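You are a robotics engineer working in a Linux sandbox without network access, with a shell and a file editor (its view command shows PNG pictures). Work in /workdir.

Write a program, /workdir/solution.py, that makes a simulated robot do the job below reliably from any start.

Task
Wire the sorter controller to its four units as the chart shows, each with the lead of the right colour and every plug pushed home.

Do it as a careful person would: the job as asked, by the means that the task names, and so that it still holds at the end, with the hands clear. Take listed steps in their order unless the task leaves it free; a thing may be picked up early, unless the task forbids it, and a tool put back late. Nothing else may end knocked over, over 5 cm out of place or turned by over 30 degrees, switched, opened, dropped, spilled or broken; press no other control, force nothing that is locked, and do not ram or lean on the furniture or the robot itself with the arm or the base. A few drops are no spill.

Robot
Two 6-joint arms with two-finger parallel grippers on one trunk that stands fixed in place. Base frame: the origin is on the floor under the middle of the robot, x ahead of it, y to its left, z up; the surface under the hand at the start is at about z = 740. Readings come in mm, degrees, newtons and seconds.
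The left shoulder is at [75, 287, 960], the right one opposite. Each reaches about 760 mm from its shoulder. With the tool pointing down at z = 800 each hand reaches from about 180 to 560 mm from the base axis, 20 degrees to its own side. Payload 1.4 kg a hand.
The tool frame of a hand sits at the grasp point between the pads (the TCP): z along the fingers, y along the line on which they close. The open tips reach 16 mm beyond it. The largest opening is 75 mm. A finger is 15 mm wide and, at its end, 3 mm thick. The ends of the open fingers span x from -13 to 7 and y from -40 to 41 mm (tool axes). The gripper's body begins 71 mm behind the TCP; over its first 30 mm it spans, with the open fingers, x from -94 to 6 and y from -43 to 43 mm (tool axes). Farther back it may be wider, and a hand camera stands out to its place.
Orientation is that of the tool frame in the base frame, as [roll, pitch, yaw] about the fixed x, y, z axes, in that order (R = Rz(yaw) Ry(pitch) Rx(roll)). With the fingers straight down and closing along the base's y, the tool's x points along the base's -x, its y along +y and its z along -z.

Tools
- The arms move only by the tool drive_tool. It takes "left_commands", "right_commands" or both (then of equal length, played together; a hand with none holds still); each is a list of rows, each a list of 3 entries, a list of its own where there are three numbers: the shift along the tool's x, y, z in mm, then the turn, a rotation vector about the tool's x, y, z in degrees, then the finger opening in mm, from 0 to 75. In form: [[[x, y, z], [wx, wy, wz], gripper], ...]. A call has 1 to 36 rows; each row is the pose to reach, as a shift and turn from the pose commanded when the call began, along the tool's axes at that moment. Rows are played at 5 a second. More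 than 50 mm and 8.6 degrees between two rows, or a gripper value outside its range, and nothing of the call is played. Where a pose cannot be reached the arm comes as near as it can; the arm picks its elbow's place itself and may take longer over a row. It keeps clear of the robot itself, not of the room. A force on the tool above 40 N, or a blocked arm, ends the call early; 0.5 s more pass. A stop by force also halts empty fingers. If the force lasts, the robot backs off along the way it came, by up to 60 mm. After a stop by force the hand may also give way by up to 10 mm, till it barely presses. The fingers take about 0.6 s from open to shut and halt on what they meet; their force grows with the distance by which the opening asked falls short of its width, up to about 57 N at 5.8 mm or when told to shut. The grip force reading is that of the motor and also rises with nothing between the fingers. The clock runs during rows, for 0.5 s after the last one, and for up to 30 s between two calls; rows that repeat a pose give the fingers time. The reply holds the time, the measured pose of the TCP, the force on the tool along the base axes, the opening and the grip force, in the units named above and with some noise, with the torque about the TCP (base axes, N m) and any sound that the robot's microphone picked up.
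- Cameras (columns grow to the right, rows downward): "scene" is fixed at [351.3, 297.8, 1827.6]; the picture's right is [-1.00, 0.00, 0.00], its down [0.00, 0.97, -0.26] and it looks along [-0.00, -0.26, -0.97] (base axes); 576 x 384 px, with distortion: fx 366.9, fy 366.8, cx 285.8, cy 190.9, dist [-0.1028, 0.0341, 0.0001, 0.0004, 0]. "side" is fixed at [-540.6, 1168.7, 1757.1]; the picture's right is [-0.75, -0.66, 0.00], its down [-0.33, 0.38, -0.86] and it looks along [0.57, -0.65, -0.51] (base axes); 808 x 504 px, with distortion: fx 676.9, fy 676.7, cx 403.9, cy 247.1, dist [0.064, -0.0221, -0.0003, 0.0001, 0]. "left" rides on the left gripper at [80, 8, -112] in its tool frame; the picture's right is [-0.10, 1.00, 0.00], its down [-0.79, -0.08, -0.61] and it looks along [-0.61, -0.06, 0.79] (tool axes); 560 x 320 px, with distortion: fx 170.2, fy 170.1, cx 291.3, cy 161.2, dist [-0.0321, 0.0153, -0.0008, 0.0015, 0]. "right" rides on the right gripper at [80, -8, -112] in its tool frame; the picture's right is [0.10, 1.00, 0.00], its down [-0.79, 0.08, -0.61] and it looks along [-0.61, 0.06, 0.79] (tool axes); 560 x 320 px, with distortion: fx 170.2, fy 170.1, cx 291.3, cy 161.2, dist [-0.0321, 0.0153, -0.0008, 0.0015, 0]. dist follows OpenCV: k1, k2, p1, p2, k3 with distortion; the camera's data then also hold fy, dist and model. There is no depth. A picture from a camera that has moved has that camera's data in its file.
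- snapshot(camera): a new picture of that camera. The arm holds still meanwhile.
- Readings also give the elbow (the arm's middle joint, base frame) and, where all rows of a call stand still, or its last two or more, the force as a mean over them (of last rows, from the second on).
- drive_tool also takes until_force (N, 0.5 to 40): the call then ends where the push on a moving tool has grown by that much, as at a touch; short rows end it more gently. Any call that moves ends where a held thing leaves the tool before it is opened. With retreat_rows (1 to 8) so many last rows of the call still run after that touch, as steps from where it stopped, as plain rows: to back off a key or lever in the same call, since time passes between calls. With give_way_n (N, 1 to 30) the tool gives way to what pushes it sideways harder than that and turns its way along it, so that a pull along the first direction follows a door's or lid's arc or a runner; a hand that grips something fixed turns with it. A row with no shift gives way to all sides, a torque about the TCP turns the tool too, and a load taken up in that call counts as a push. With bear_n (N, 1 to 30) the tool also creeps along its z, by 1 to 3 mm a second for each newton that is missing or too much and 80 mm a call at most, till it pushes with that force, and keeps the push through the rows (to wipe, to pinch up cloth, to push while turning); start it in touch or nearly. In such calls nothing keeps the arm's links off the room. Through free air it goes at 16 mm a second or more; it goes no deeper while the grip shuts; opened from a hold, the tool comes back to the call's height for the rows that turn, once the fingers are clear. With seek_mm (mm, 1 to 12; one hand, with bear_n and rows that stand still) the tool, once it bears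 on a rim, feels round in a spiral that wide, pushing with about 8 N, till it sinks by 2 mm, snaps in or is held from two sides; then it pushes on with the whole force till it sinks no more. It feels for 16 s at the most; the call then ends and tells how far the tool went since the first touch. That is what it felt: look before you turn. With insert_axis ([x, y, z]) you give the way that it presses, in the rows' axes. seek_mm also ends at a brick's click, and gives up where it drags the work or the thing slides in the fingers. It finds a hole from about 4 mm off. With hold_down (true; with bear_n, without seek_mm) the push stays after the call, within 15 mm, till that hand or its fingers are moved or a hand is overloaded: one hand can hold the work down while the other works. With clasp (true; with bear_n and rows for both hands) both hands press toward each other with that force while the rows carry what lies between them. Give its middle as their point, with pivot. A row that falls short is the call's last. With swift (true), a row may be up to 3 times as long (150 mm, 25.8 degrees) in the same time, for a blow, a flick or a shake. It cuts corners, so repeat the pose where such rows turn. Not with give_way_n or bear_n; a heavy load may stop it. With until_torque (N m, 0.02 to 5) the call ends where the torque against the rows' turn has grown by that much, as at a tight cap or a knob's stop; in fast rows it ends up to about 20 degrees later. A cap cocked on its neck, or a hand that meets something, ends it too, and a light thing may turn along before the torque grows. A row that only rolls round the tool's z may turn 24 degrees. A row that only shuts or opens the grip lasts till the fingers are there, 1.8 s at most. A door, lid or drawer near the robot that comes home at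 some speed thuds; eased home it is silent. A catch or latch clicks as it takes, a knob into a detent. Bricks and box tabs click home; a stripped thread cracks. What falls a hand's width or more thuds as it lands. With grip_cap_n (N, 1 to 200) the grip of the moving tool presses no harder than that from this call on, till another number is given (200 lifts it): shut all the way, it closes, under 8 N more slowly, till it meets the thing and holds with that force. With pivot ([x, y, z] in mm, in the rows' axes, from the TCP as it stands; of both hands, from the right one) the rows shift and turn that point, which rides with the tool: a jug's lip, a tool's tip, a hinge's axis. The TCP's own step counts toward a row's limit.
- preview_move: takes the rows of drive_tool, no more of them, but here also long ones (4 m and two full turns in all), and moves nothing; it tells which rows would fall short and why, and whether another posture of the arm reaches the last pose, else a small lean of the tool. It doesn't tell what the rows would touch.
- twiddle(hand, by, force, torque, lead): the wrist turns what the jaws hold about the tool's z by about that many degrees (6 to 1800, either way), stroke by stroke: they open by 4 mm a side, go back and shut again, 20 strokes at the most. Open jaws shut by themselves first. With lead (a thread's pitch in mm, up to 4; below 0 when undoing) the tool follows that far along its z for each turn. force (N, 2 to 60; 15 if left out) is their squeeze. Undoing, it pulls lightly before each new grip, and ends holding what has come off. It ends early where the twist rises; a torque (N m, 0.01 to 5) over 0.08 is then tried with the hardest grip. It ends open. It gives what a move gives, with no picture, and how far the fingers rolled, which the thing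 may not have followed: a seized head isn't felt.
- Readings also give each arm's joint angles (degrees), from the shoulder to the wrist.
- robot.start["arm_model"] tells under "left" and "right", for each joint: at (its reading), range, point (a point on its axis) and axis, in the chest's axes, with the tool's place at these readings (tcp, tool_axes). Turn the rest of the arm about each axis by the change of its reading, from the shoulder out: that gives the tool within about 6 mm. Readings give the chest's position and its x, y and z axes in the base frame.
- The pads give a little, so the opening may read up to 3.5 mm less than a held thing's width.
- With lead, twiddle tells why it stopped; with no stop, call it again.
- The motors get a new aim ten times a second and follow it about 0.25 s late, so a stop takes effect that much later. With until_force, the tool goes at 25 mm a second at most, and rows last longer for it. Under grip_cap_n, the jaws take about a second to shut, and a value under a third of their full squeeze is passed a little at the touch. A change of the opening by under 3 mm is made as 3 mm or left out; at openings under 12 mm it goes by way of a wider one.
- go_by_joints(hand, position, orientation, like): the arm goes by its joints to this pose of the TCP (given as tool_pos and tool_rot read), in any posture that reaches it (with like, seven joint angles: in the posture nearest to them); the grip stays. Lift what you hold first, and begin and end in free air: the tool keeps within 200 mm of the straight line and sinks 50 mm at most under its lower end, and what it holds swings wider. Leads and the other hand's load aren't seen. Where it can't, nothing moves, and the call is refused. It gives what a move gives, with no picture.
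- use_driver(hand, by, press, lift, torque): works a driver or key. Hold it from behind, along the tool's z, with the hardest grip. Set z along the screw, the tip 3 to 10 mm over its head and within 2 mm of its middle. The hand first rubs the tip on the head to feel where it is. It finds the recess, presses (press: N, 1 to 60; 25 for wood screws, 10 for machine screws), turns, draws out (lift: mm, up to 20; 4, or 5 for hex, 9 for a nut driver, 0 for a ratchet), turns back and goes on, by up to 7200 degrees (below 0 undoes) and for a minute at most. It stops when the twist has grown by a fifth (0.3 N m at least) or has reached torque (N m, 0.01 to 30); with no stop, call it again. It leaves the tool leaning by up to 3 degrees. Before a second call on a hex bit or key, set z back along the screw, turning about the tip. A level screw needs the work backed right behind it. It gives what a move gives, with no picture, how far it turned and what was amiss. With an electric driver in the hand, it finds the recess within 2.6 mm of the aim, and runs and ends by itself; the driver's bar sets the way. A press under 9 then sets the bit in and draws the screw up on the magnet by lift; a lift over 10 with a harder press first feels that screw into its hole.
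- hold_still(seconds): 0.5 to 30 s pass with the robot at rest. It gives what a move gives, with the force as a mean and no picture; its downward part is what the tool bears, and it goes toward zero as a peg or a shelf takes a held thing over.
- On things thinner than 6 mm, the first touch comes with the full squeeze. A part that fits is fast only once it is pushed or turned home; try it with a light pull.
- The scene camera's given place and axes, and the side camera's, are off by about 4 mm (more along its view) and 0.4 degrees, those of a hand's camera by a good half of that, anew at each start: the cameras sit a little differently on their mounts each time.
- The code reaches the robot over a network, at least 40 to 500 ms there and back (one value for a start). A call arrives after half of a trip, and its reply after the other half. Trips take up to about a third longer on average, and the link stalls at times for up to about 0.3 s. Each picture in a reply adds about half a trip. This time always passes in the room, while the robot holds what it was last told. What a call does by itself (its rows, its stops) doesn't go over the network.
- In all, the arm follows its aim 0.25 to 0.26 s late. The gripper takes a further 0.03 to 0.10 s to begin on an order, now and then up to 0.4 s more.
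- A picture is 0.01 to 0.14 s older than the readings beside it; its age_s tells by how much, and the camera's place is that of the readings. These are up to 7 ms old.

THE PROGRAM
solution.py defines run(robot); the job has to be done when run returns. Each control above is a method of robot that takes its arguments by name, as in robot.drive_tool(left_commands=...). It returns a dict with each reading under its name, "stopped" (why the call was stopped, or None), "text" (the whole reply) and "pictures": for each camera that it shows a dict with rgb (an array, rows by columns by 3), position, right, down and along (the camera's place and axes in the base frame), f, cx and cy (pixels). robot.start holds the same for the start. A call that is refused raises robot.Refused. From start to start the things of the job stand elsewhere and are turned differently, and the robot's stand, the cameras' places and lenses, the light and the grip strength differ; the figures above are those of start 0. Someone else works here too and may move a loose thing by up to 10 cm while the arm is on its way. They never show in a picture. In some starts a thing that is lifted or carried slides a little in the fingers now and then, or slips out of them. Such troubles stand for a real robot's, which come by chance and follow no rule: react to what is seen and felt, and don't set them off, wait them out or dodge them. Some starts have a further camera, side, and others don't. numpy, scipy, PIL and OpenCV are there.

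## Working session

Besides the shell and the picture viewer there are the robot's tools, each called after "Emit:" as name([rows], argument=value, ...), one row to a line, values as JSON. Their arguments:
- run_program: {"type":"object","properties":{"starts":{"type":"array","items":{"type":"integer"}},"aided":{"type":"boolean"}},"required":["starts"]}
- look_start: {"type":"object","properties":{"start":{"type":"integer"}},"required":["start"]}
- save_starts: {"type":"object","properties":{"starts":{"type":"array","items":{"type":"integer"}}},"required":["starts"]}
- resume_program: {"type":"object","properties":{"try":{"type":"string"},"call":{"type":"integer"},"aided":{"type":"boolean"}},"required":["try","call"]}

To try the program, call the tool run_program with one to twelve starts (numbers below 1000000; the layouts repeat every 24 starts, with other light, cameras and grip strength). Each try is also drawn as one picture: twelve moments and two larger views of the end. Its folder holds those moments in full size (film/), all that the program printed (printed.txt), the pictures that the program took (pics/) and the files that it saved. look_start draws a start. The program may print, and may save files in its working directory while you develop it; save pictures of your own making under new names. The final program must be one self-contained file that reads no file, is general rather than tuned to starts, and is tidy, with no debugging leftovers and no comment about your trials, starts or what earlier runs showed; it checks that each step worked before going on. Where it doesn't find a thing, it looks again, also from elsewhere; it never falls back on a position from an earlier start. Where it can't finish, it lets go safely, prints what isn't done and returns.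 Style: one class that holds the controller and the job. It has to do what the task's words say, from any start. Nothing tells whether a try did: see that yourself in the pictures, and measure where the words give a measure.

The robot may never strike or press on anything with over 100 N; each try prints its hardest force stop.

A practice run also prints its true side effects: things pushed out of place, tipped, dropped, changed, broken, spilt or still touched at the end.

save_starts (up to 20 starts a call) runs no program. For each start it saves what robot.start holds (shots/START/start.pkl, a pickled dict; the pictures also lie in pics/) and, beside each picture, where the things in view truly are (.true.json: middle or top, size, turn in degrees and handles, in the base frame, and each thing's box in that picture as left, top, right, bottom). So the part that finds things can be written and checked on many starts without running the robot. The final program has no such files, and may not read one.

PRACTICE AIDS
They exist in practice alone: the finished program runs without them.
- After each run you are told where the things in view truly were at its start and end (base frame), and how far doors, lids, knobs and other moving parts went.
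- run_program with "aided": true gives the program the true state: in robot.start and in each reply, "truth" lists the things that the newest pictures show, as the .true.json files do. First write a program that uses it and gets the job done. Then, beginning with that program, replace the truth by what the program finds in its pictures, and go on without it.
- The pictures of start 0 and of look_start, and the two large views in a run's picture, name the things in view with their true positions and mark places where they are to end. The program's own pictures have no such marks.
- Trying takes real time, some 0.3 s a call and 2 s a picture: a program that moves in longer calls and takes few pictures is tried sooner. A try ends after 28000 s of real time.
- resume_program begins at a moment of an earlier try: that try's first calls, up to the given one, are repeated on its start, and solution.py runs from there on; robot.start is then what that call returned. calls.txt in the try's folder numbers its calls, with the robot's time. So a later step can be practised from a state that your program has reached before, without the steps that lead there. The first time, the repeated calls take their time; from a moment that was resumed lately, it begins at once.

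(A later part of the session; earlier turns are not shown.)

```bash
cd /workdir && ls && wc -l src/* && cat src/00_head* src/10_geo* src/20_arm*
```

```text
base.py
cal0.py
cal_arm.py
cal_box.py
cal_plug.py
dev.py
ed.py
exp
geo.py
kin.py
lay.py
mk.py
mkres.py
montage.py
pics
runs
shots
show.py
show2.py
sm.py
solution.py
src
src_013
src_016
src_017
src_018
src_019
src_020
src_021
src_022
start0
t_att.py
t_bad.py
t_before.py
t_book.py
t_cmd.py
t_col.py
t_cr.py
t_d.py
t_depth.py
t_depth2.py
t_edge.py
t_find.py
t_fol.py
t_fol2.py
t_fol3.py
t_fric.py
t_gap.py
t_give.py
t_grip.py
t_grip2.py
t_gx.py
t_h.py
t_haul.py
t_home.py
t_hull.py
t_hull2.py
t_inhand.py
t_lane.py
t_look.py
t_lying.py
t_miss.py
t_nose.py
t_plan.py
t_plug.py
t_port.py
t_push.py
t_reach.py
t_row.py
t_scale.py
t_scan.py
t_seat.py
t_seat2.py
t_slip.py
t_stiff.py
t_stop.py
t_stops.py
t_strip.py
t_thr.py
t_thr2.py
t_tr.py
t_truth.py
t_w.py
t_x.py
v
views.py
   88 src/00_head.py
   58 src/10_geo.py
   87 src/20_arm.py
  119 src/30_motion.py
  266 src/40_view.py
  157 src/50_plugs.py
  216 src/60_plan.py
  140 src/70_find.py
  471 src/80_job.py
 1602 total
"""Wires the sorter controller to its four units as the wiring chart shows.

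Units are millimetres and degrees; poses are 4 x 4 matrices. The world is the frame of
the row of boxes: its origin lies on the bench under the middle of the controller's
front, x points into the boxes, y to the left and z up. The arms' readings are several
degrees off, so every hand picture is matched to the row and corrects them.
"""
from collections import Counter
from types import SimpleNamespace

import cv2
import numpy as np
from scipy.linalg import expm
from scipy.spatial.transform import Rotation


class SorterWiring:
    """The controller of both arms and the wiring job."""

    HANDS = ("left", "right")
    CHART = {"white": ("A", "BELT"), "yellow": ("B", "SENSOR"),
             "blue": ("C", "COUNTER"), "red": ("D", "GATES")}
    BENCH_Z = 740.0

    # Boxes: middle along the row, width, depth, height, colour.
    BOXES = ((290.0, 75.6, 57.6, 73.4, "black"), (185.0, 75.6, 57.6, 73.4, "orange"),
             (0.0, 215.8, 65.5, 77.4, "grey"), (-185.0, 75.6, 57.6, 73.4, "green"),
             (-290.0, 75.6, 57.6, 73.4, "blue"))
    SOCKETS = {"SENSOR": 290.0, "GATES": 185.0, "A": 75.0, "B": 25.0,
               "C": -25.0, "D": -75.0, "BELT": -185.0, "COUNTER": -290.0}
    SOCKET_Z = 37.8
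    HUES = {"red": (2, 13), "orange": (24, 11), "yellow": (47, 14),
            "green": (140, 35), "blue": (220, 22)}

    # A plug's frame lies in the middle of its body's front, with x along its pin.
    BODY = np.array([28.0, 16.0, 14.0])
    PIN = {"white": 10.0, "red": 10.0, "yellow": 13.0, "blue": 13.0}
    ROUND = ("white", "red")

    # Corners of a finger in the tool frame, y counted from its pad.
    FINGER = np.array([(7, 0, 16), (7, 2.5, 16), (-6, 0, 15), (-6, 2.5, 15), (6, 7, -11),
                       (6, 24, -48), (6, 24, -66), (6, 0, -66), (-46, 0, -27),
                       (-46, 8, -27), (-80, 0, -66), (-80, 24, -66)], float)
    FINGERTIP = np.array([7.0, 0.0, 16.0])
    HAND_BLOCKS = (((-94, -43, -101), (6, 43, -71)), ((-60, -45, -200), (35, 45, -101)),
                   ((40, -32, -136), (102, 32, -90)))
    TILT = 38.0
    GRIP = np.array([-23.0, 0.0, -6.5])  # of the fingertips, in a plug's frame
    BARE_GRIP = 15.7  # the opening reads less than this on a plug alone
    APPROACH = ((25, 95), (18, 42), (6, 18))  # back and up from there
    SWEEP = ((0, 22), (-27, 20), (-27, 4), (5, 4))  # the same, for the way that shoves a lead off the grip
    # Tilts of the hand and slants of its approach; the later ones reach nearer to the robot.
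    STANCES = ((38, 1), (38, 0), (31, 0), (22, 0), (12, 0), (3, 0), (-6, 0))
    STAND_OFF = (-42, 0, -7)  # of a plug before its socket
    SAG = ((0, 9, 25, 60, 120, 200), (45, 70, 84, 97, 104, 118))  # a lead's course from a socket: aside, back
    CARRY_HEIGHT = 72.0
    FREE_HEIGHT = 112.0
    ROBOT_FRONT = (162.0, 905.0)  # x and top of the robot's own frame, in the base frame
    # The hand stays out of the bench behind the row and beyond its ends, where other things stand.
    KEEP_OUT = (((95, -350, 0), (400, 350, 400)), ((-20, 508, 0), (400, 900, 36)),
                ((-20, -900, 0), (400, -512, 50)), ((-200, -900, 0), (0, -580, 50)))
    SEARCH = [(x, y) for x in (-150, 20) for y in (-400, -260, -128, 0, 128, 260, 400)]
    HOME = 1.2  # a plug that stands out farther than this is pushed again
    MOST_FAILURES = 10
    MOST_PUSHES = 8
    MOST_STEPS = 60

    # How far each joint trails its command: with the way it turns, and regardless of it.
    FRICTION = np.array([0.22, 0.65, 0.45, 0.42, 0.38, 0.24])
    STIFFNESS = np.array([80.0, 80, 80, 10, 10, 10])  # N m for each radian
    MOST_GIVE = 43.0  # if the hand is bent farther from its command, the arm counts as blocked
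    DROOP = np.array([-0.08, -0.12, -0.05, 0.0, -0.05, -0.06])

    def __init__(self, robot):
        self.robot = robot
        self.reading = robot.start
        self.row = np.eye(4)
        self.arms = {hand: self.new_arm(hand) for hand in self.HANDS}
        self.loose = {colour: [] for colour in self.CHART}
        self.seated = {}  # how far the plug in each filled socket stands out
        self.latched = set()  # the sockets that were heard to snap
        self.waits_for = {}  # for whose sake a socket was emptied again
        self.failures, self.misses, self.shifts = Counter(), Counter(), Counter()
        self.rescues, self.pushes = Counter(), Counter()
        self.tried_at = {socket: [] for socket in self.SOCKETS}  # where its plug lay at earlier tries
        self.pushed_from = {socket: [] for socket in self.SOCKETS}  # how far it stood out before each push
        self.heard = set()

    # ------------------------------------------------------------------ geometry

    @staticmethod
    def pose(position=(0, 0, 0), yaw=0.0, pitch=0.0, roll=0.0):
        """A pose from a position and angles; a positive pitch raises the x axis."""
        matrix = np.eye(4)
        matrix[:3, :3] = Rotation.from_euler("xyz", [roll, -pitch, yaw], degrees=True).as_matrix()
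        matrix[:3, 3] = position
        return matrix

    @staticmethod
    def angles(pose):
        """Yaw, pitch and roll of a pose."""
        roll, pitch, yaw = Rotation.from_matrix(pose[:3, :3]).as_euler("xyz", degrees=True)
        return np.array([yaw, -pitch, roll])

    @staticmethod
    def apply(pose, points):
        return np.asarray(points, float) @ pose[:3, :3].T + pose[:3, 3]

    @staticmethod
    def screw(twist):
        """The motion of a twist: three turns in radians, then three shifts."""
        a, b, c, x, y, z = twist
        return expm(np.array([[0, -c, b, x], [c, 0, -a, y], [-b, a, 0, z], [0, 0, 0, 0]], float))

    @staticmethod
    def unit(vectors):
        return vectors / (np.linalg.norm(vectors, axis=-1, keepdims=True) + 1e-9)

    @staticmethod
    def grid(*axes):
        return np.stack(np.meshgrid(*axes, indexing="ij"), -1).reshape(-1, len(axes))

    def hand_pose(self, tip, yaw=0.0, tilt=None, roll=0.0):
        """The tool pose that has the fingertips at a point, leaning forward by the tilt."""
        level = self.pose(tip, yaw, 0, roll)
        lean = self.pose(pitch=self.TILT if tilt is None else tilt)
        return level @ lean @ np.diag([-1.0, 1, -1, 1]) @ self.pose(-self.FINGERTIP)

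    def row_solids(self):
        return [(np.array([0, y - width / 2, 0]), np.array([depth, y + width / 2, height]))
                for y, width, depth, height, _ in self.BOXES]

    def body_solid(self):
        return self.BODY * [-1, -0.5, -0.5], self.BODY * [0, 0.5, 0.5]

    @staticmethod
    def behind(solids, eye, points, inset=2.0):
        """Which points are hidden from the eye by any of the solids."""
        sight = eye - points + 1e-9
        hidden = np.zeros(len(points), bool)
        for low, high in solids:
            one, other = (low + inset - points) / sight, (high - inset - points) / sight
            enter, leave = np.minimum(one, other).max(1), np.maximum(one, other).min(1)
            hidden |= (enter < leave) & (leave > 0) & (enter < 1)
        return hidden

    # ------------------------------------------------------------------ arm model

    def new_arm(self, hand):
        """An arm's geometry and the estimate of how far its readings are off.

        The error's terms are six joint offsets, the sag of two joints, a shift of
        the arm's foot, and a turn and a shift that hold near the last picture only.
        """
        model = self.robot.start["arm_model"][hand]
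        chest = np.array(self.robot.start["chest position"], float)
        joints = [i for i, (low, high) in enumerate(model["range"]) if high > low]
        home = np.eye(4)
        home[:3, :3] = Rotation.from_matrix(np.array(model["tool_axes"]).T).as_matrix()
        home[:3, 3] = chest + model["tcp"]
        spread = np.r_[np.radians([1.0, 2, 2, 3, 3, 3, 1.5, 1]), 10, 10, 3, np.zeros(6)]
        return SimpleNamespace(
            joints=joints, home=home, at=np.array(model["at"])[joints],
            limits=np.array(model["range"])[joints], points=np.array(model["point"])[joints] + chest,
            axes=self.unit(np.array(model["axis"])[joints]), error=np.zeros(17),
            doubt=np.diag(spread ** 2), last_seen=np.zeros(3), parked=False, adrift=False,
            commanded=self.read_pose(hand), opening=min(75.0, self.reading[hand + "_width"]))

    def read_pose(self, hand):
        """The tool's pose in the base frame as the motors read it."""
        roll, pitch, yaw = self.reading[hand + "_tool_rot"]
        return self.pose(self.reading[hand + "_tool_pos"], yaw, -pitch, roll)

    def read_joints(self, hand):
        return np.array(self.reading[hand + "_joint angles"], float)[self.arms[hand].joints]

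    def chain(self, hand, joints):
        """Tool pose, joint axes and points on them, in the base frame."""
        arm = self.arms[hand]
        turns = Rotation.from_rotvec(arm.axes * (joints - arm.at)[:, None], degrees=True).as_matrix()
        moved, axes, points = np.eye(4), [], []
        for axis, point, turn in zip(arm.axes, arm.points, turns):
            axes.append(moved[:3, :3] @ axis)
            points.append(self.apply(moved, point))
            step = np.eye(4)
            step[:3, :3], step[:3, 3] = turn, point - turn @ point
            moved = moved @ step
        return moved @ arm.home, np.array(axes), np.array(points)

    def solve_joints(self, hand, target, joints=(0.0, 30, 110, 0, 90, 0)):
        """Joint angles for a base-frame tool pose, and by how much they miss it."""
        limits = self.arms[hand].limits
        joints = np.array(joints)
        for _ in range(25):
            tool, axes, points = self.chain(hand, joints)
            turn = Rotation.from_matrix(target[:3, :3] @ tool[:3, :3].T).as_rotvec()
            miss = np.r_[200 * turn, target[:3, 3] - tool[:3, 3]]
            if np.linalg.norm(miss) < 0.02:
                break
            slope = np.c_[200 * axes, np.cross(axes, tool[:3, 3] - points)].T
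            step = np.degrees(np.linalg.solve(slope.T @ slope + 50 * np.eye(6), slope.T @ miss))
            step /= max(1.0, np.abs(step).max() / 25)
            joints = np.clip(joints + step, limits[:, 0], limits[:, 1])
        return joints, np.linalg.norm(miss)

    def error_terms(self, hand, joints):
        """The world twist that each term of the arm's error causes."""
        tool, axes, points = self.chain(hand, joints)
        to_world = np.linalg.inv(self.row)
        axes, points = axes @ to_world[:3, :3].T, self.apply(to_world, points)
        tcp = self.apply(to_world, tool[:3, 3])
        offsets = np.c_[axes, np.cross(points, axes)]
        load = np.sum(np.cross(points[4] - points, [0, 0, -1]) * axes, 1) / 400
        shifts = np.c_[np.zeros((3, 3)), np.eye(3)]
        turns = np.c_[np.eye(3), np.cross(tcp, np.eye(3))]
        return np.vstack([offsets, (offsets * load[:, None])[1:3], shifts, turns, shifts]).T

    def correction(self, hand, joints):
        """What turns a base-frame pose as read into the true pose in the world."""
        twist = self.error_terms(hand, joints) @ self.arms[hand].error
        return self.screw(twist) @ np.linalg.inv(self.row)

    def tool(self, hand):
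        """The true pose of the tool."""
        return self.correction(hand, self.read_joints(hand)) @ self.read_pose(hand)

    def as_read(self, hand, target):
        """The pose that the motors read when the tool truly has the target pose."""
        aim = self.row @ target
        for _ in range(2):
            aim = np.linalg.inv(self.correction(hand, self.solve_joints(hand, aim)[0])) @ target
        return aim
```

```bash
cd /workdir && cat src/80_job*
```

```text
    # ------------------------------------------------------------------ handling plugs

    def holds_plug(self, hand):
        return 11.0 < self.reading[hand + "_width"] < 17.5

    def let_go(self, hand, opening=28.0):
        """Opens the fingers and draws the hand back and up."""
        self.set_fingers(hand, opening, grip_cap_n=200)
        x = self.tip(hand)[0]
        self.move(hand, self.pose((-4 if x > -120 else 4, 0, 22)) @ self.tool(hand), *self.way_up(hand), step=16)

    def hover(self, hand, pose, opening):
        """Takes the empty hand to a pose in free air; one that was parked gets its bearings there."""
        was_parked = self.arms[hand].parked
        self.travel(hand, pose, opening)
        if was_parked:
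            self.look(hand)

    def pick(self, plug, grasp):
        """Takes a plug from the bench; gives its pose in the tool frame, or None."""
        hand = grasp.hand
        self.hover(hand, self.grasp_path(plug.pose, grasp)[0], grasp.opening)
        for station, step in ((1, 24), (2, 8)):
            self.move(hand, self.grasp_path(plug.pose, grasp)[station], step=step)
            found = self.follow_plug(self.look(hand), plug) or station == 2
            if not (found and self.fit_fingers(plug, grasp)) or self.ease(hand, self.grasp_pose(plug.pose, grasp)) < -20:
                return None
            self.arms[hand].opening = grasp.opening
        miss = self.come_down(plug.pose, grasp)
        if miss[2] < 5:
            self.close_on(plug.pose, grasp, miss)
        if self.reading[hand + "_width"] > self.BARE_GRIP:  # a lead is under the fingers or between them
            self.set_fingers(hand, grasp.opening)
            self.sweep(plug, grasp)
            self.close_on(plug.pose, grasp, self.come_down(plug.pose, grasp))
        if self.reading[hand + "_width"] > self.BARE_GRIP:  # it lies alongside; the fingers can shut above it
            self.set_fingers(hand, grasp.opening)
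            grasp.lift = 6
            self.close_on(plug.pose, grasp, self.come_down(plug.pose, grasp))
        if not self.holds_plug(hand) or self.reading[hand + "_width"] > self.BARE_GRIP:
            self.let_go(hand, grasp.opening)
            return None
        view = self.look(hand)
        grip = np.linalg.inv(self.tool(hand)) @ plug.pose
        squared = self.pose(self.apply(grip, (-19, 0, 0)) * (1, 0, 1)) @ np.diag([-1.0, 1, -1, 1])
        pitch = np.degrees(np.arctan2(-grip[2, 0], -grip[0, 0]))
        return self.measure_grip(view, squared @ self.pose(pitch=pitch) @ self.pose((19, 0, 0)), ())

    def come_down(self, pose, grasp):
        """Goes the last of the way to the grip on a plug; gives by how much the fingertips miss it."""
        self.move(grasp.hand, self.grasp_pose(pose, grasp), step=4.5)
        self.look(grasp.hand)
        miss = self.apply(np.linalg.inv(pose), self.tip(grasp.hand)) - self.GRIP
        log(self.robot.n, "   miss", f1(miss), self.reading[grasp.hand + "_wrist_force"])  # dbg
        return miss - (0, grasp.aside, grasp.lift)

    def sweep(self, plug, grasp):
        """Shoves a lead that lies across a plug back from the grip, if there is room for that."""
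        path = [self.grasp_pose(plug.pose, grasp, back, up) for back, up in self.SWEEP]
        room = min(min(self.clearance(pose, grasp.opening), self.elbow_room(pose, grasp.opening, plug)) for pose in path)
        log(self.robot.n, "   sweep %.1f" % room)  # dbg
        if room > 1.5:
            self.move(grasp.hand, *path, step=6)
            grasp.crossed = False

    def close_on(self, pose, grasp, miss):
        """Makes up for a miss and shuts the fingers on a plug, unless they are too high for it."""
        def touches():
            return self.reading[hand + "_wrist_force"][2] > 6

        hand = grasp.hand
        for _ in range(2):
            if abs(miss[0]) > 3.5 or abs(miss[1]) > 4 or (miss[2] > 2.5 and not touches()):
                miss = self.come_down(pose, grasp)
        if touches():
            self.move(hand, self.tool(hand))
        if miss[2] < (3 if grasp.lift else 6.5):
            self.set_fingers(hand, 0.0, grip_cap_n=200)
            log(self.robot.n, "   shut", self.reading[hand + "_width"], self.reading[hand + "_grasp_force"])  # dbg

    def measure_grip(self, view, grip, slips=((0, 2.5), (0, -2.5), (-12, 0), (-6, 0), (6, 0), (12, -1), (18, -2))):
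        """Where the held plug sits in the tool frame; it may have slipped from its grip by a pitch and a rise."""
        def fitted(start, spread):
            found = self.fit(view, self.plug_edges, np.linalg.inv(view.on_tool) @ start, np.diag(spread) ** 2,
                             (2.5, 2, 1.5), np.ones_like(view.free))
            return view.on_tool @ found.pose, found.agree

        def merit(fit):
            slip = np.linalg.inv(grip) @ fit[0]
            odds = 0.03 * abs(self.angles(slip)[1]) + 0.05 * abs(slip[2, 3]) + 0.5 * max(0, slip[2, 3] - 2)
            return np.log(self.cross_edges(view, fit[0]) + 0.025).sum() + fit[1] - odds

        fits = [fitted(grip @ self.pose((0, y, 0)), (0.01, 0.01, 0.01, 0.3, 1.2, 0.5)) for y in (0, -2.2, 2.2)]
        best = max(fits, key=lambda fit: fit[1] + 0.05 * (fit is fits[0]))
        grip = grip @ self.pose((0, (np.linalg.inv(grip) @ best[0])[1, 3], 0))
        fits = [fitted(grip, (0.01, 0.035, 0.01, 1.0, 0.7, 1.2))]
        fits += [fitted(grip @ self.pose((0, 0, rise), 0, pitch), (0.01, 0.06, 0.01, 0.7, 0.7, 1.2)) for pitch, rise in slips]
        found, agree = max(fits, key=lambda fit: merit(fit) + 0.25 * (fit is fits[0]))
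        D = np.linalg.inv(grip) @ found; log(self.robot.n, "   grip", f1(D[:3, 3]), f1(self.angles(D)), "%.2f" % agree, "tip", f1(self.apply(np.linalg.inv(found), self.FINGERTIP)), "row %.2f" % view.match.agree); self.robot.note("grip", view.pose @ np.linalg.inv(view.on_tool) @ found)  # dbg
        return found if agree > 0.5 else grip

    def cross_edges(self, view, grip):
        """The contrast at the three edges of a held plug that tell its pitch."""
        contrasts = []
        for x, z, across in ((-0.4, 6.6, (1, 3, 5)), (-27.6, 6.6, (4, 5, 6)), (-27.6, -6.6, (4, 5, 6))):
            edge = self.grid([x], np.sort(np.outer((-1, 1), across), None), [z])
            pixels = self.project(view, self.apply(np.linalg.inv(view.on_tool) @ grip, edge))
            normal = 0.8 * self.unit(pixels[-1] - pixels[0])[::-1] * (-1, 1)
            sides = [self.sample(view.tone, pixels + way * normal, cv2.INTER_CUBIC) for way in (1, -1)]
            contrasts.append(np.linalg.norm(np.mean(sides[0] - sides[1], axis=0)))
        return np.array(contrasts)

    def draw_out(self, hand, grip):
        """The pose, nose down and as far back as can be, in which a held plug is out from under a lead."""
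        pose = self.tool(hand) @ grip
        nose, (yaw, pitch, _) = self.apply(pose, (13, 0, 2)), self.angles(pose)
        for back in (45, 35, 25, 15, 0):
            pose = self.pose(nose, yaw) @ self.pose((-back, 0, 0), 0, min(pitch, -16)) @ self.pose((-13, 0, 0))
            tool = pose @ np.linalg.inv(grip)
            if self.ease(hand, tool) > -5 and self.clearance(tool, 15) > 4:
                return [pose]
        return []

    def carry(self, hand, grip, place, crossed=False):
        """Takes the held plug over the others to a pose; tells whether it got there."""
        for _ in range(3):
            stations = [self.tool(hand) @ grip] + (self.draw_out(hand, grip) if crossed else [])
            x, y, z = stations[-1][:3, 3]
            back = min(x - 12, -55) if x > -100 else x + 6
            height = self.CARRY_HEIGHT if abs(y - place[1, 3]) > 15 else max(place[2, 3], 30) + 5
            stations.append(self.pose((back - x, 0, max(0, 30 - z))) @ stations[-1])
            stations.append(self.pose((0, 0, height - stations[-1][2, 3])) @ stations[-1])
            stations.append(self.pose((min(0, -65 - place[0, 3]), 0, height - place[2, 3])) @ place)
            went_on = self.move(hand, *[station @ np.linalg.inv(grip) for station in (*stations[1:], place)], step=18)
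            if went_on or not self.holds_plug(hand) or self.tip(hand)[2] > 20:
                break
        return self.holds_plug(hand) and np.linalg.norm((self.tool(hand) @ grip - place)[:3, 3]) < 60

    def put_down(self, hand, grip, plug, socket, crossed=False):
        """Lays the held plug on a clear place, to be taken afresh."""
        tilt = np.degrees(np.arctan2(grip[2, 0], -grip[2, 2]))
        low_tilt = np.clip(tilt, 20, 42)
        spot = self.free_spot(plug, socket, hand, low_tilt) @ self.pose(pitch=low_tilt - tilt)
        lowest = np.vstack([self.grid(*zip(*self.body_solid())), self.apply(np.linalg.inv(grip), self.FINGERTIP)])
        spot[2, 3] += 1 - self.apply(spot, lowest)[:, 2].min()
        log(self.robot.n, "put down", f1(spot[:3, 3]), round(tilt))  # dbg
        if self.carry(hand, grip, self.pose((0, 0, 14)) @ spot, crossed):
            self.look(hand)
            self.move(hand, spot @ np.linalg.inv(grip), step=6)
        self.release(hand, grip, plug)

    def release(self, hand, grip, plug):
        """Lets go, and expects the plug on the bench below the hand."""
        plug.pose = self.pose((*(self.tool(hand) @ grip)[:2, 3], 7))
        self.let_go(hand, 30.0)

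    def plan_pinch(self, plug):
        """A way to pinch a plug's lead: the hand, its pose and opening and the length up to the plug; or None."""
        view, course, options = plug.view, self.trace(plug), []
        shown = np.convolve(course[:, 3], np.ones(5) / 5, "same")
        ways = self.grid((0, -20, 20, -35, 35, -50, 50), (25, 5, 40), (0, -12, 12, -24, 24), (28, 21, 16))
        penalties = np.abs(ways - (0, 25, 0, 28)) @ (1, 1, 5, 2)
        for number, (x, y, heading, _) in enumerate(course):
            around = self.apply(self.pose((x, y, 3), heading), self.grid(np.arange(-12, 13, 3.0), np.arange(-20, 21, 2.0), [0]))
            crowd = self.sample(view.others[plug.colour], self.pixels(view, around)).mean()
            cost = 4 * number + 1500 * crowd + 100 * (1 - shown[number])
            if number > 2 and shown[number] > 0.35 and crowd < 0.1 and x > -205:
                options += [(cost + penalty, number, *way) for penalty, way in zip(penalties, ways)]
        for _, number, skew, tilt, roll, opening in sorted(options):
            x, y, heading, _ = course[number]
            pose = self.hand_pose((x, y, 0), heading + skew, tilt, roll)
            rooms = (self.clearance(self.pose((0, 0, up)) @ pose, opening) for up in (0, 30, 60))
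            if all(room > 3.5 for room in rooms) and self.elbow_room(pose, opening, None) > 3:
                hand, ease = self.best_hand(pose)
                if ease > 0:
                    log(self.robot.n, "haul", hand, number, f1(course[number]), skew, tilt, roll, opening)  # dbg
                    return SimpleNamespace(hand=hand, pose=pose, opening=opening, length=46 + 6 * number)
        log(self.robot.n, "no haul", f1(shown))  # dbg
        return None

    def aim_pinch(self, pinch, plug):
        """Moves a pinch along the first line of sight until it meets the lead in a second picture."""
        view, seen = self.look(pinch.hand), self.apply(pinch.pose, self.FINGERTIP) + (0, 0, 2.5)
        sight = plug.view.pose[:3, 3] - seen
        shifts = np.outer(np.arange(-8, 40, 0.5), sight / sight[2])
        shown = self.sample(view.colours[plug.colour], self.pixels(view, seen + shifts))
        shown = np.convolve(shown, np.bartlett(13) / 6, "same")
        x, y, z = shifts[np.argmax(shown - 0.008 * np.abs(shifts[:, 2]))]
        pose = self.pose((x, y, max(0, z - 8))) @ pinch.pose
        log(self.robot.n, "   aim", f1((x, y, z)), "%.2f %.1f" % (shown.max(), self.clearance(pose, pinch.opening)))  # dbg
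        if self.clearance(pose, pinch.opening) > 1 and self.ease(pinch.hand, pose) > -5:
            pinch.pose = pose

    def haul(self, plug, socket):
        """Draws a plug that the fingers cannot get at to a clear place by its lead."""
        pinch = self.plan_pinch(plug)
        if pinch is None:
            return False
        hand, spot = pinch.hand, self.pose((-20, 0, 0)) @ self.free_spot(plug, socket, pinch.hand, 25)
        self.hover(hand, self.pose((0, 0, self.FREE_HEIGHT)) @ pinch.pose, pinch.opening)
        self.move(hand, self.pose((0, 0, 45)) @ pinch.pose, step=16)
        self.aim_pinch(pinch, plug)
        for up, step in ((18, 10), (0, 4)):
            self.move(hand, self.pose((0, 0, up)) @ pinch.pose, step=step)
            self.look(hand)
        for depth in (3, 5, 8):
            self.arms[hand].opening = 13.0
            self.move(hand, self.pose((0, 0, -depth)) @ pinch.pose, step=2)
            self.set_fingers(hand, 0.0, grip_cap_n=20)
            log(self.robot.n, "   pinch", self.reading[hand + "_width"], f1(self.tip(hand)), self.reading[hand + "_wrist_force"])  # dbg
            if self.reading[hand + "_width"] > 2:
                break
        pinched = self.holds_lead(hand, plug.colour)
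        if pinched:
            back = min(pinch.length, spot[0, 3] + 145)
            aside = np.sqrt(pinch.length ** 2 - back ** 2) * np.sign(self.tip(hand)[1] - plug.pose[1, 3])
            end = self.hand_pose((spot[0, 3] - back, spot[1, 3] + aside, 10), np.degrees(np.arctan2(-aside, back)), 12)
            self.move(hand, self.pose((-15, 0, 10)) @ pinch.pose, end, step=12)
            plug.pose = spot
        self.let_go(hand, pinch.opening)
        return pinched

    def holds_lead(self, hand, colour):
        """Whether the shut fingers hold a single lead, and no lead of another colour runs out of them."""
        view, tool = self.look(hand), self.tool(hand)
        x, y, z = self.tip(hand)
        ahead = self.pose((x, y, max(z, 0) + 2.5), np.degrees(np.arctan2(-tool[0, 1], tool[1, 1])))
        pixels = self.pixels(view, self.apply(ahead, self.grid((5, 8, 11), np.arange(-3, 3.1, 1.0), [0])))
        shares = {other: self.sample(view.colours[other], pixels).mean() for other in self.CHART}
        log(self.robot.n, "   pinched", {c: round(float(v), 2) for c, v in shares.items()})  # dbg
        return 0.8 < self.reading[hand + "_width"] < 4.8 and max(shares.values()) <= max(shares[colour], 0.15)

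    # ------------------------------------------------------------------ plugging in

    def pin_place(self, hand, pin, socket):
        """Where the pin's end is, from the middle of the socket's mouth."""
        return (np.linalg.inv(self.socket_pose(socket)) @ self.tool(hand) @ pin)[:3, 3]

    def press_pin(self, hand, pin, socket, places, pushes):
        poses = [self.socket_pose(socket, *place) @ np.linalg.inv(pin) for place in places]
        return self.press(hand, poses, pushes, pin[:3, 3])

    def feel_for_socket(self, hand, pin, socket, height, side):
        """Rubs the pin to and fro over the box's face toward a height; tells whether the socket caught it."""
        x, y, z = self.pin_place(hand, pin, socket)
        sweep = side * np.r_[8 * np.sin(np.arange(1, 18) * np.pi / 4), 11, 13, 13]
        heights = np.interp(np.arange(len(sweep)), (1, 14), (z, height))
        self.press_pin(hand, pin, socket, np.c_[np.full(len(sweep), x), sweep, heights], np.full(len(sweep), 2.5))
        log(self.robot.n, "   feel", height, f1((x, y, z)), f1(self.pin_place(hand, pin, socket)))  # dbg
        return abs(self.pin_place(hand, pin, socket)[1]) < 3.8

    def push(self, hand, pin, socket, force):
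        """One straight push, or pull, that rises to a force and falls off again; tells whether nothing stopped it."""
        shares = np.array([0.15, 0.45, 0.75, 1, 1, 0.65, 0.3, 0.1])
        ahead = np.outer(np.minimum(1.4 * np.arange(len(shares)), 4), (np.sign(force), 0, 0))
        went_on = self.press_pin(hand, pin, socket, self.pin_place(hand, pin, socket) + ahead, shares * force)
        log(self.robot.n, "   push", force, 0, f1(self.pin_place(hand, pin, socket)), self.heard)  # dbg
        return went_on

    def push_home(self, hand, pin, socket, forces=(22, 27), entered=False):
        """Pushes a plug in, harder each time, until it snaps; tells whether it has entered its socket."""
        start = self.pin_place(hand, pin, socket)[0]
        self.heard.discard("snap")
        for force in forces:
            if not self.push(hand, pin, socket, force):
                self.push(hand, pin, socket, 16)
            if "snap" in self.heard:
                self.latched.add(socket)
                return True
            if not entered and self.pin_place(hand, pin, socket)[0] < start + 1.8:
                return False
        return True

    def leave_seated(self, hand, pin, socket):
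        """Takes the push off a plug, lets go and looks how it sits."""
        self.press(hand, [self.tool(hand)] * 2, (0, 0), pin[:3, 3])
        self.let_go(hand)
        self.seated[socket] = 0.0 if socket in self.latched else self.seated.get(socket, 3.0)
        self.inspect(self.SOCKETS[socket] + (40 if hand == "left" else -40))

    def insert(self, hand, grip, socket):
        """Brings the held plug into its socket; gives its pin's pose in the tool frame, or None."""
        for _ in range(2):
            if self.arms[hand].adrift:
                self.resync(hand)
            grip[:] = self.measure_grip(self.look(hand), grip)
            pin = grip @ self.pose((self.PIN[self.colour_of(socket)], 0, 0))
            if not self.suits(hand, grip, socket):
                return None
            self.move(hand, self.socket_pose(socket, -7) @ np.linalg.inv(pin), step=7)
            trim = (self.pin_place(hand, pin, socket) - (-7, 0, 0)) * 0.6
            log(self.robot.n, "   trim", f1(trim))  # dbg
            if np.abs(trim).max() > 8:  # a lead holds the hand back
                self.draw_back(hand, grip, socket)
                return None
            self.look(hand)
            self.move(hand, self.socket_pose(socket, *(-trim + (1, 0, 0))) @ np.linalg.inv(pin), step=2.5)
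            for number, height in enumerate((0, 2.5, -2.5, 5, -5)):
                if self.feel_for_socket(hand, pin, socket, height, (-1) ** number) and self.push_home(hand, pin, socket):
                    return pin
                if not self.holds_plug(hand) or self.arms[hand].adrift:
                    break
            self.draw_back(hand, grip, socket)
        return None

    def draw_back(self, hand, grip, socket):
        """Draws the held plug straight back from its socket."""
        places = (self.socket_pose(socket, self.STAND_OFF[0]), self.socket_pose(socket, *self.STAND_OFF))
        self.move(hand, *[place @ np.linalg.inv(grip) for place in places], step=7)

    def take_seated(self, socket, tilt):
        """Grips the plug in a socket; gives the hand and the plug's pose in the tool frame, or None for that."""
        pose = self.socket_pose(socket, -max(0.0, self.seated[socket]))
        grasp = self.new_grasp(hand=self.best_hand(self.seat_pose(socket))[0], tilt=tilt)
        self.hover(grasp.hand, self.grasp_pose(pose, grasp, 25, 80), grasp.opening)
        self.move(grasp.hand, self.grasp_pose(pose, grasp, 8, 20), step=16)
        self.look(grasp.hand)
        self.close_on(pose, grasp, self.come_down(pose, grasp))
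        if self.holds_plug(grasp.hand):
            return grasp.hand, np.linalg.inv(self.tool(grasp.hand)) @ pose
        self.let_go(grasp.hand, grasp.opening)
        return grasp.hand, None

    def push_again(self, socket):
        """Pushes home a plug that stands out of its socket; a fresh, flatter grip frees it and pushes harder."""
        log(self.robot.n, "== push again", socket, self.reading["t"])  # dbg
        hand, grip = self.take_seated(socket, self.TILT + 10)
        if grip is None:
            self.inspect(self.SOCKETS[socket])
            return
        pin = grip @ self.pose((self.PIN[self.colour_of(socket)], 0, 0))
        self.push_home(hand, pin, socket, (22, 27, 31), entered=True)
        self.leave_seated(hand, pin, socket)

    def unplug(self, socket):
        """Takes a plug out again and lays it aside."""
        log(self.robot.n, "== unplug", socket, self.reading["t"])  # dbg
        hand, grip = self.take_seated(socket, self.TILT)
        if grip is not None:
            pin = grip @ self.pose((self.PIN[self.colour_of(socket)], 0, 0))
            for force in (14, 21, 28):
                if not self.push(hand, pin, socket, -force) or self.pin_place(hand, pin, socket)[0] < -4:
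                    break
            self.draw_back(hand, grip, socket)
            plug = SimpleNamespace(colour=self.colour_of(socket), pose=self.tool(hand) @ grip)
            if self.holds_plug(hand) and plug.pose[0, 3] < -20:
                self.put_down(hand, grip, plug, socket, crossed=True)
            else:
                self.let_go(hand)
        self.heard.discard("pop")
        self.latched.discard(socket)
        self.inspect(self.SOCKETS[socket])

    # ------------------------------------------------------------------ the job

    def rescue(self, socket, plug):
        """Gets at a plug that cannot be taken, by its lead or by unplugging the one above; tells whether that helped."""
        self.misses[socket] = 0
        self.rescues[socket] += 1
        above = min(self.seated, key=lambda other: self.lane_gap(other, plug.pose), default=None)
        if self.rescues[socket] % 2 == 0 and above and self.lane_gap(above, plug.pose) < 45:
            self.waits_for[above] = socket
            self.unplug(above)
            return above not in self.seated and self.rescues[socket] < 5
        return self.haul(plug, socket) and self.rescues[socket] < 3

    def handle(self, socket, plug, plug_in):
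        """One try at bringing a plug into its socket, or out of the way; tells whether the job got further."""
        log(self.robot.n, "== connect" if plug_in else "== shift", socket, self.reading["t"])  # dbg
        grasp = self.plan_grasp(plug, socket)
        self.tried_at[socket].append(plug.pose[:2, 3].copy())
        if grasp is None or self.misses[socket] + grasp.crossed >= 3:
            return self.rescue(socket, plug)
        log(self.robot.n, "pick", vars(grasp), "%.2f" % self.crossed(plug))  # dbg
        hand, grip = grasp.hand, self.pick(plug, grasp)
        if grip is None:
            return False
        if grasp.lift or not (plug_in and self.suits(hand, grip, socket)):
            self.put_down(hand, grip, plug, socket, grasp.crossed)
            return not plug_in or grasp.tilt < 30
        arrived = self.carry(hand, grip, self.socket_pose(socket, *self.STAND_OFF), grasp.crossed)
        pin = self.insert(hand, grip, socket) if arrived else None
        if pin is not None:
            self.loose[plug.colour] = [other for other in self.loose[plug.colour] if other is not plug]
            self.leave_seated(hand, pin, socket)
        elif self.holds_plug(hand):
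            self.misses[socket] += 1
            plug.pose = self.socket_pose(socket)
            self.put_down(hand, grip, plug, socket, crossed=True)
        else:
            self.release(hand, grip, plug)
        return socket in self.seated

    def fill_next(self):
        """Looks at the plug that is next, and handles the one that is next after that look."""
        planned = self.next_step()[0]
        socket, plug_in, plug = planned, True, self.locate(planned)
        if plug is not None:
            socket, plug_in = self.next_step()
            plug = plug if socket == planned else self.locate(socket)
        self.shifts[socket] += not plug_in
        if plug is None:
            self.failures[socket] += 3
            self.inspect(self.SOCKETS[socket])
        elif not self.handle(socket, plug, plug_in):
            self.failures[socket] += 1
            self.misses[socket] += 1

    def inspect_row(self):
        for y in sorted((240, 0, -240), reverse=self.arms["right"].parked):
            self.inspect(y)
        self.heard.discard("pop")

    def is_home(self, socket):
        return socket in self.latched and self.seated[socket] <= self.HOME

    def reseat(self, socket):
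        """Pushes once more on a plug that is not home; takes it out if the pushes get it no further."""
        gaps = self.pushed_from[socket]
        gaps.append(self.seated[socket])
        self.pushes[socket] += 1
        if socket not in self.latched and len(gaps) > 2 and gaps[-2] - gaps[-1] < 0.8:
            gaps.clear()
            self.unplug(socket)
        else:
            self.push_again(socket)

    def find_bench(self):
        """Finds the row of boxes and looks along it at the leads; tells whether it was found."""
        for camera in [camera for camera in ("scene", "side", "scene") if camera in self.robot.start["pictures"]]:
            row, score = self.find_row(camera)
            log(self.robot.n, "row", camera, f1(row[:3, 3]), "%.2f" % score)  # dbg
            if score > 0.8:
                self.row = row
                views = [self.view_from(self.view_pose(-90, y), self.HANDS[y < 0]) for y in (370, 100, -100, -370)]
                if any(view.placed for view in views):
                    return True
            for hand in self.HANDS:
                self.park(hand)
        return False

    def fill_sockets(self):
        """Works until a look along the whole row shows every plug home, or nothing is left to try."""
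        inspected = False
        for _ in range(self.MOST_STEPS):
            proud = [socket for socket in self.seated if not self.is_home(socket) and self.pushes[socket] < self.MOST_PUSHES]
            if "pop" in self.heard or not (proud or self.open_sockets() or inspected):
                self.inspect_row()
                inspected = True
                continue
            if proud:
                self.reseat(proud[0])
            elif self.open_sockets():
                self.fill_next()
            else:
                return
            inspected = False

    def wire(self):
        try:
            if self.find_bench():
                self.fill_sockets()
            for hand in self.HANDS:
                self.park(hand)
        except self.robot.Refused as refusal:
            print("A move was refused:", refusal)
            for hand in self.HANDS:
                self.let_go(hand)
        undone = [socket for socket in self.SOCKETS if not self.is_home(socket)]
        print("Not plugged home: " + ", ".join(undone) if undone else "All eight plugs are home.")
        log("END", self.reading["t"], undone, self.failures, self.shifts)  # dbg
```

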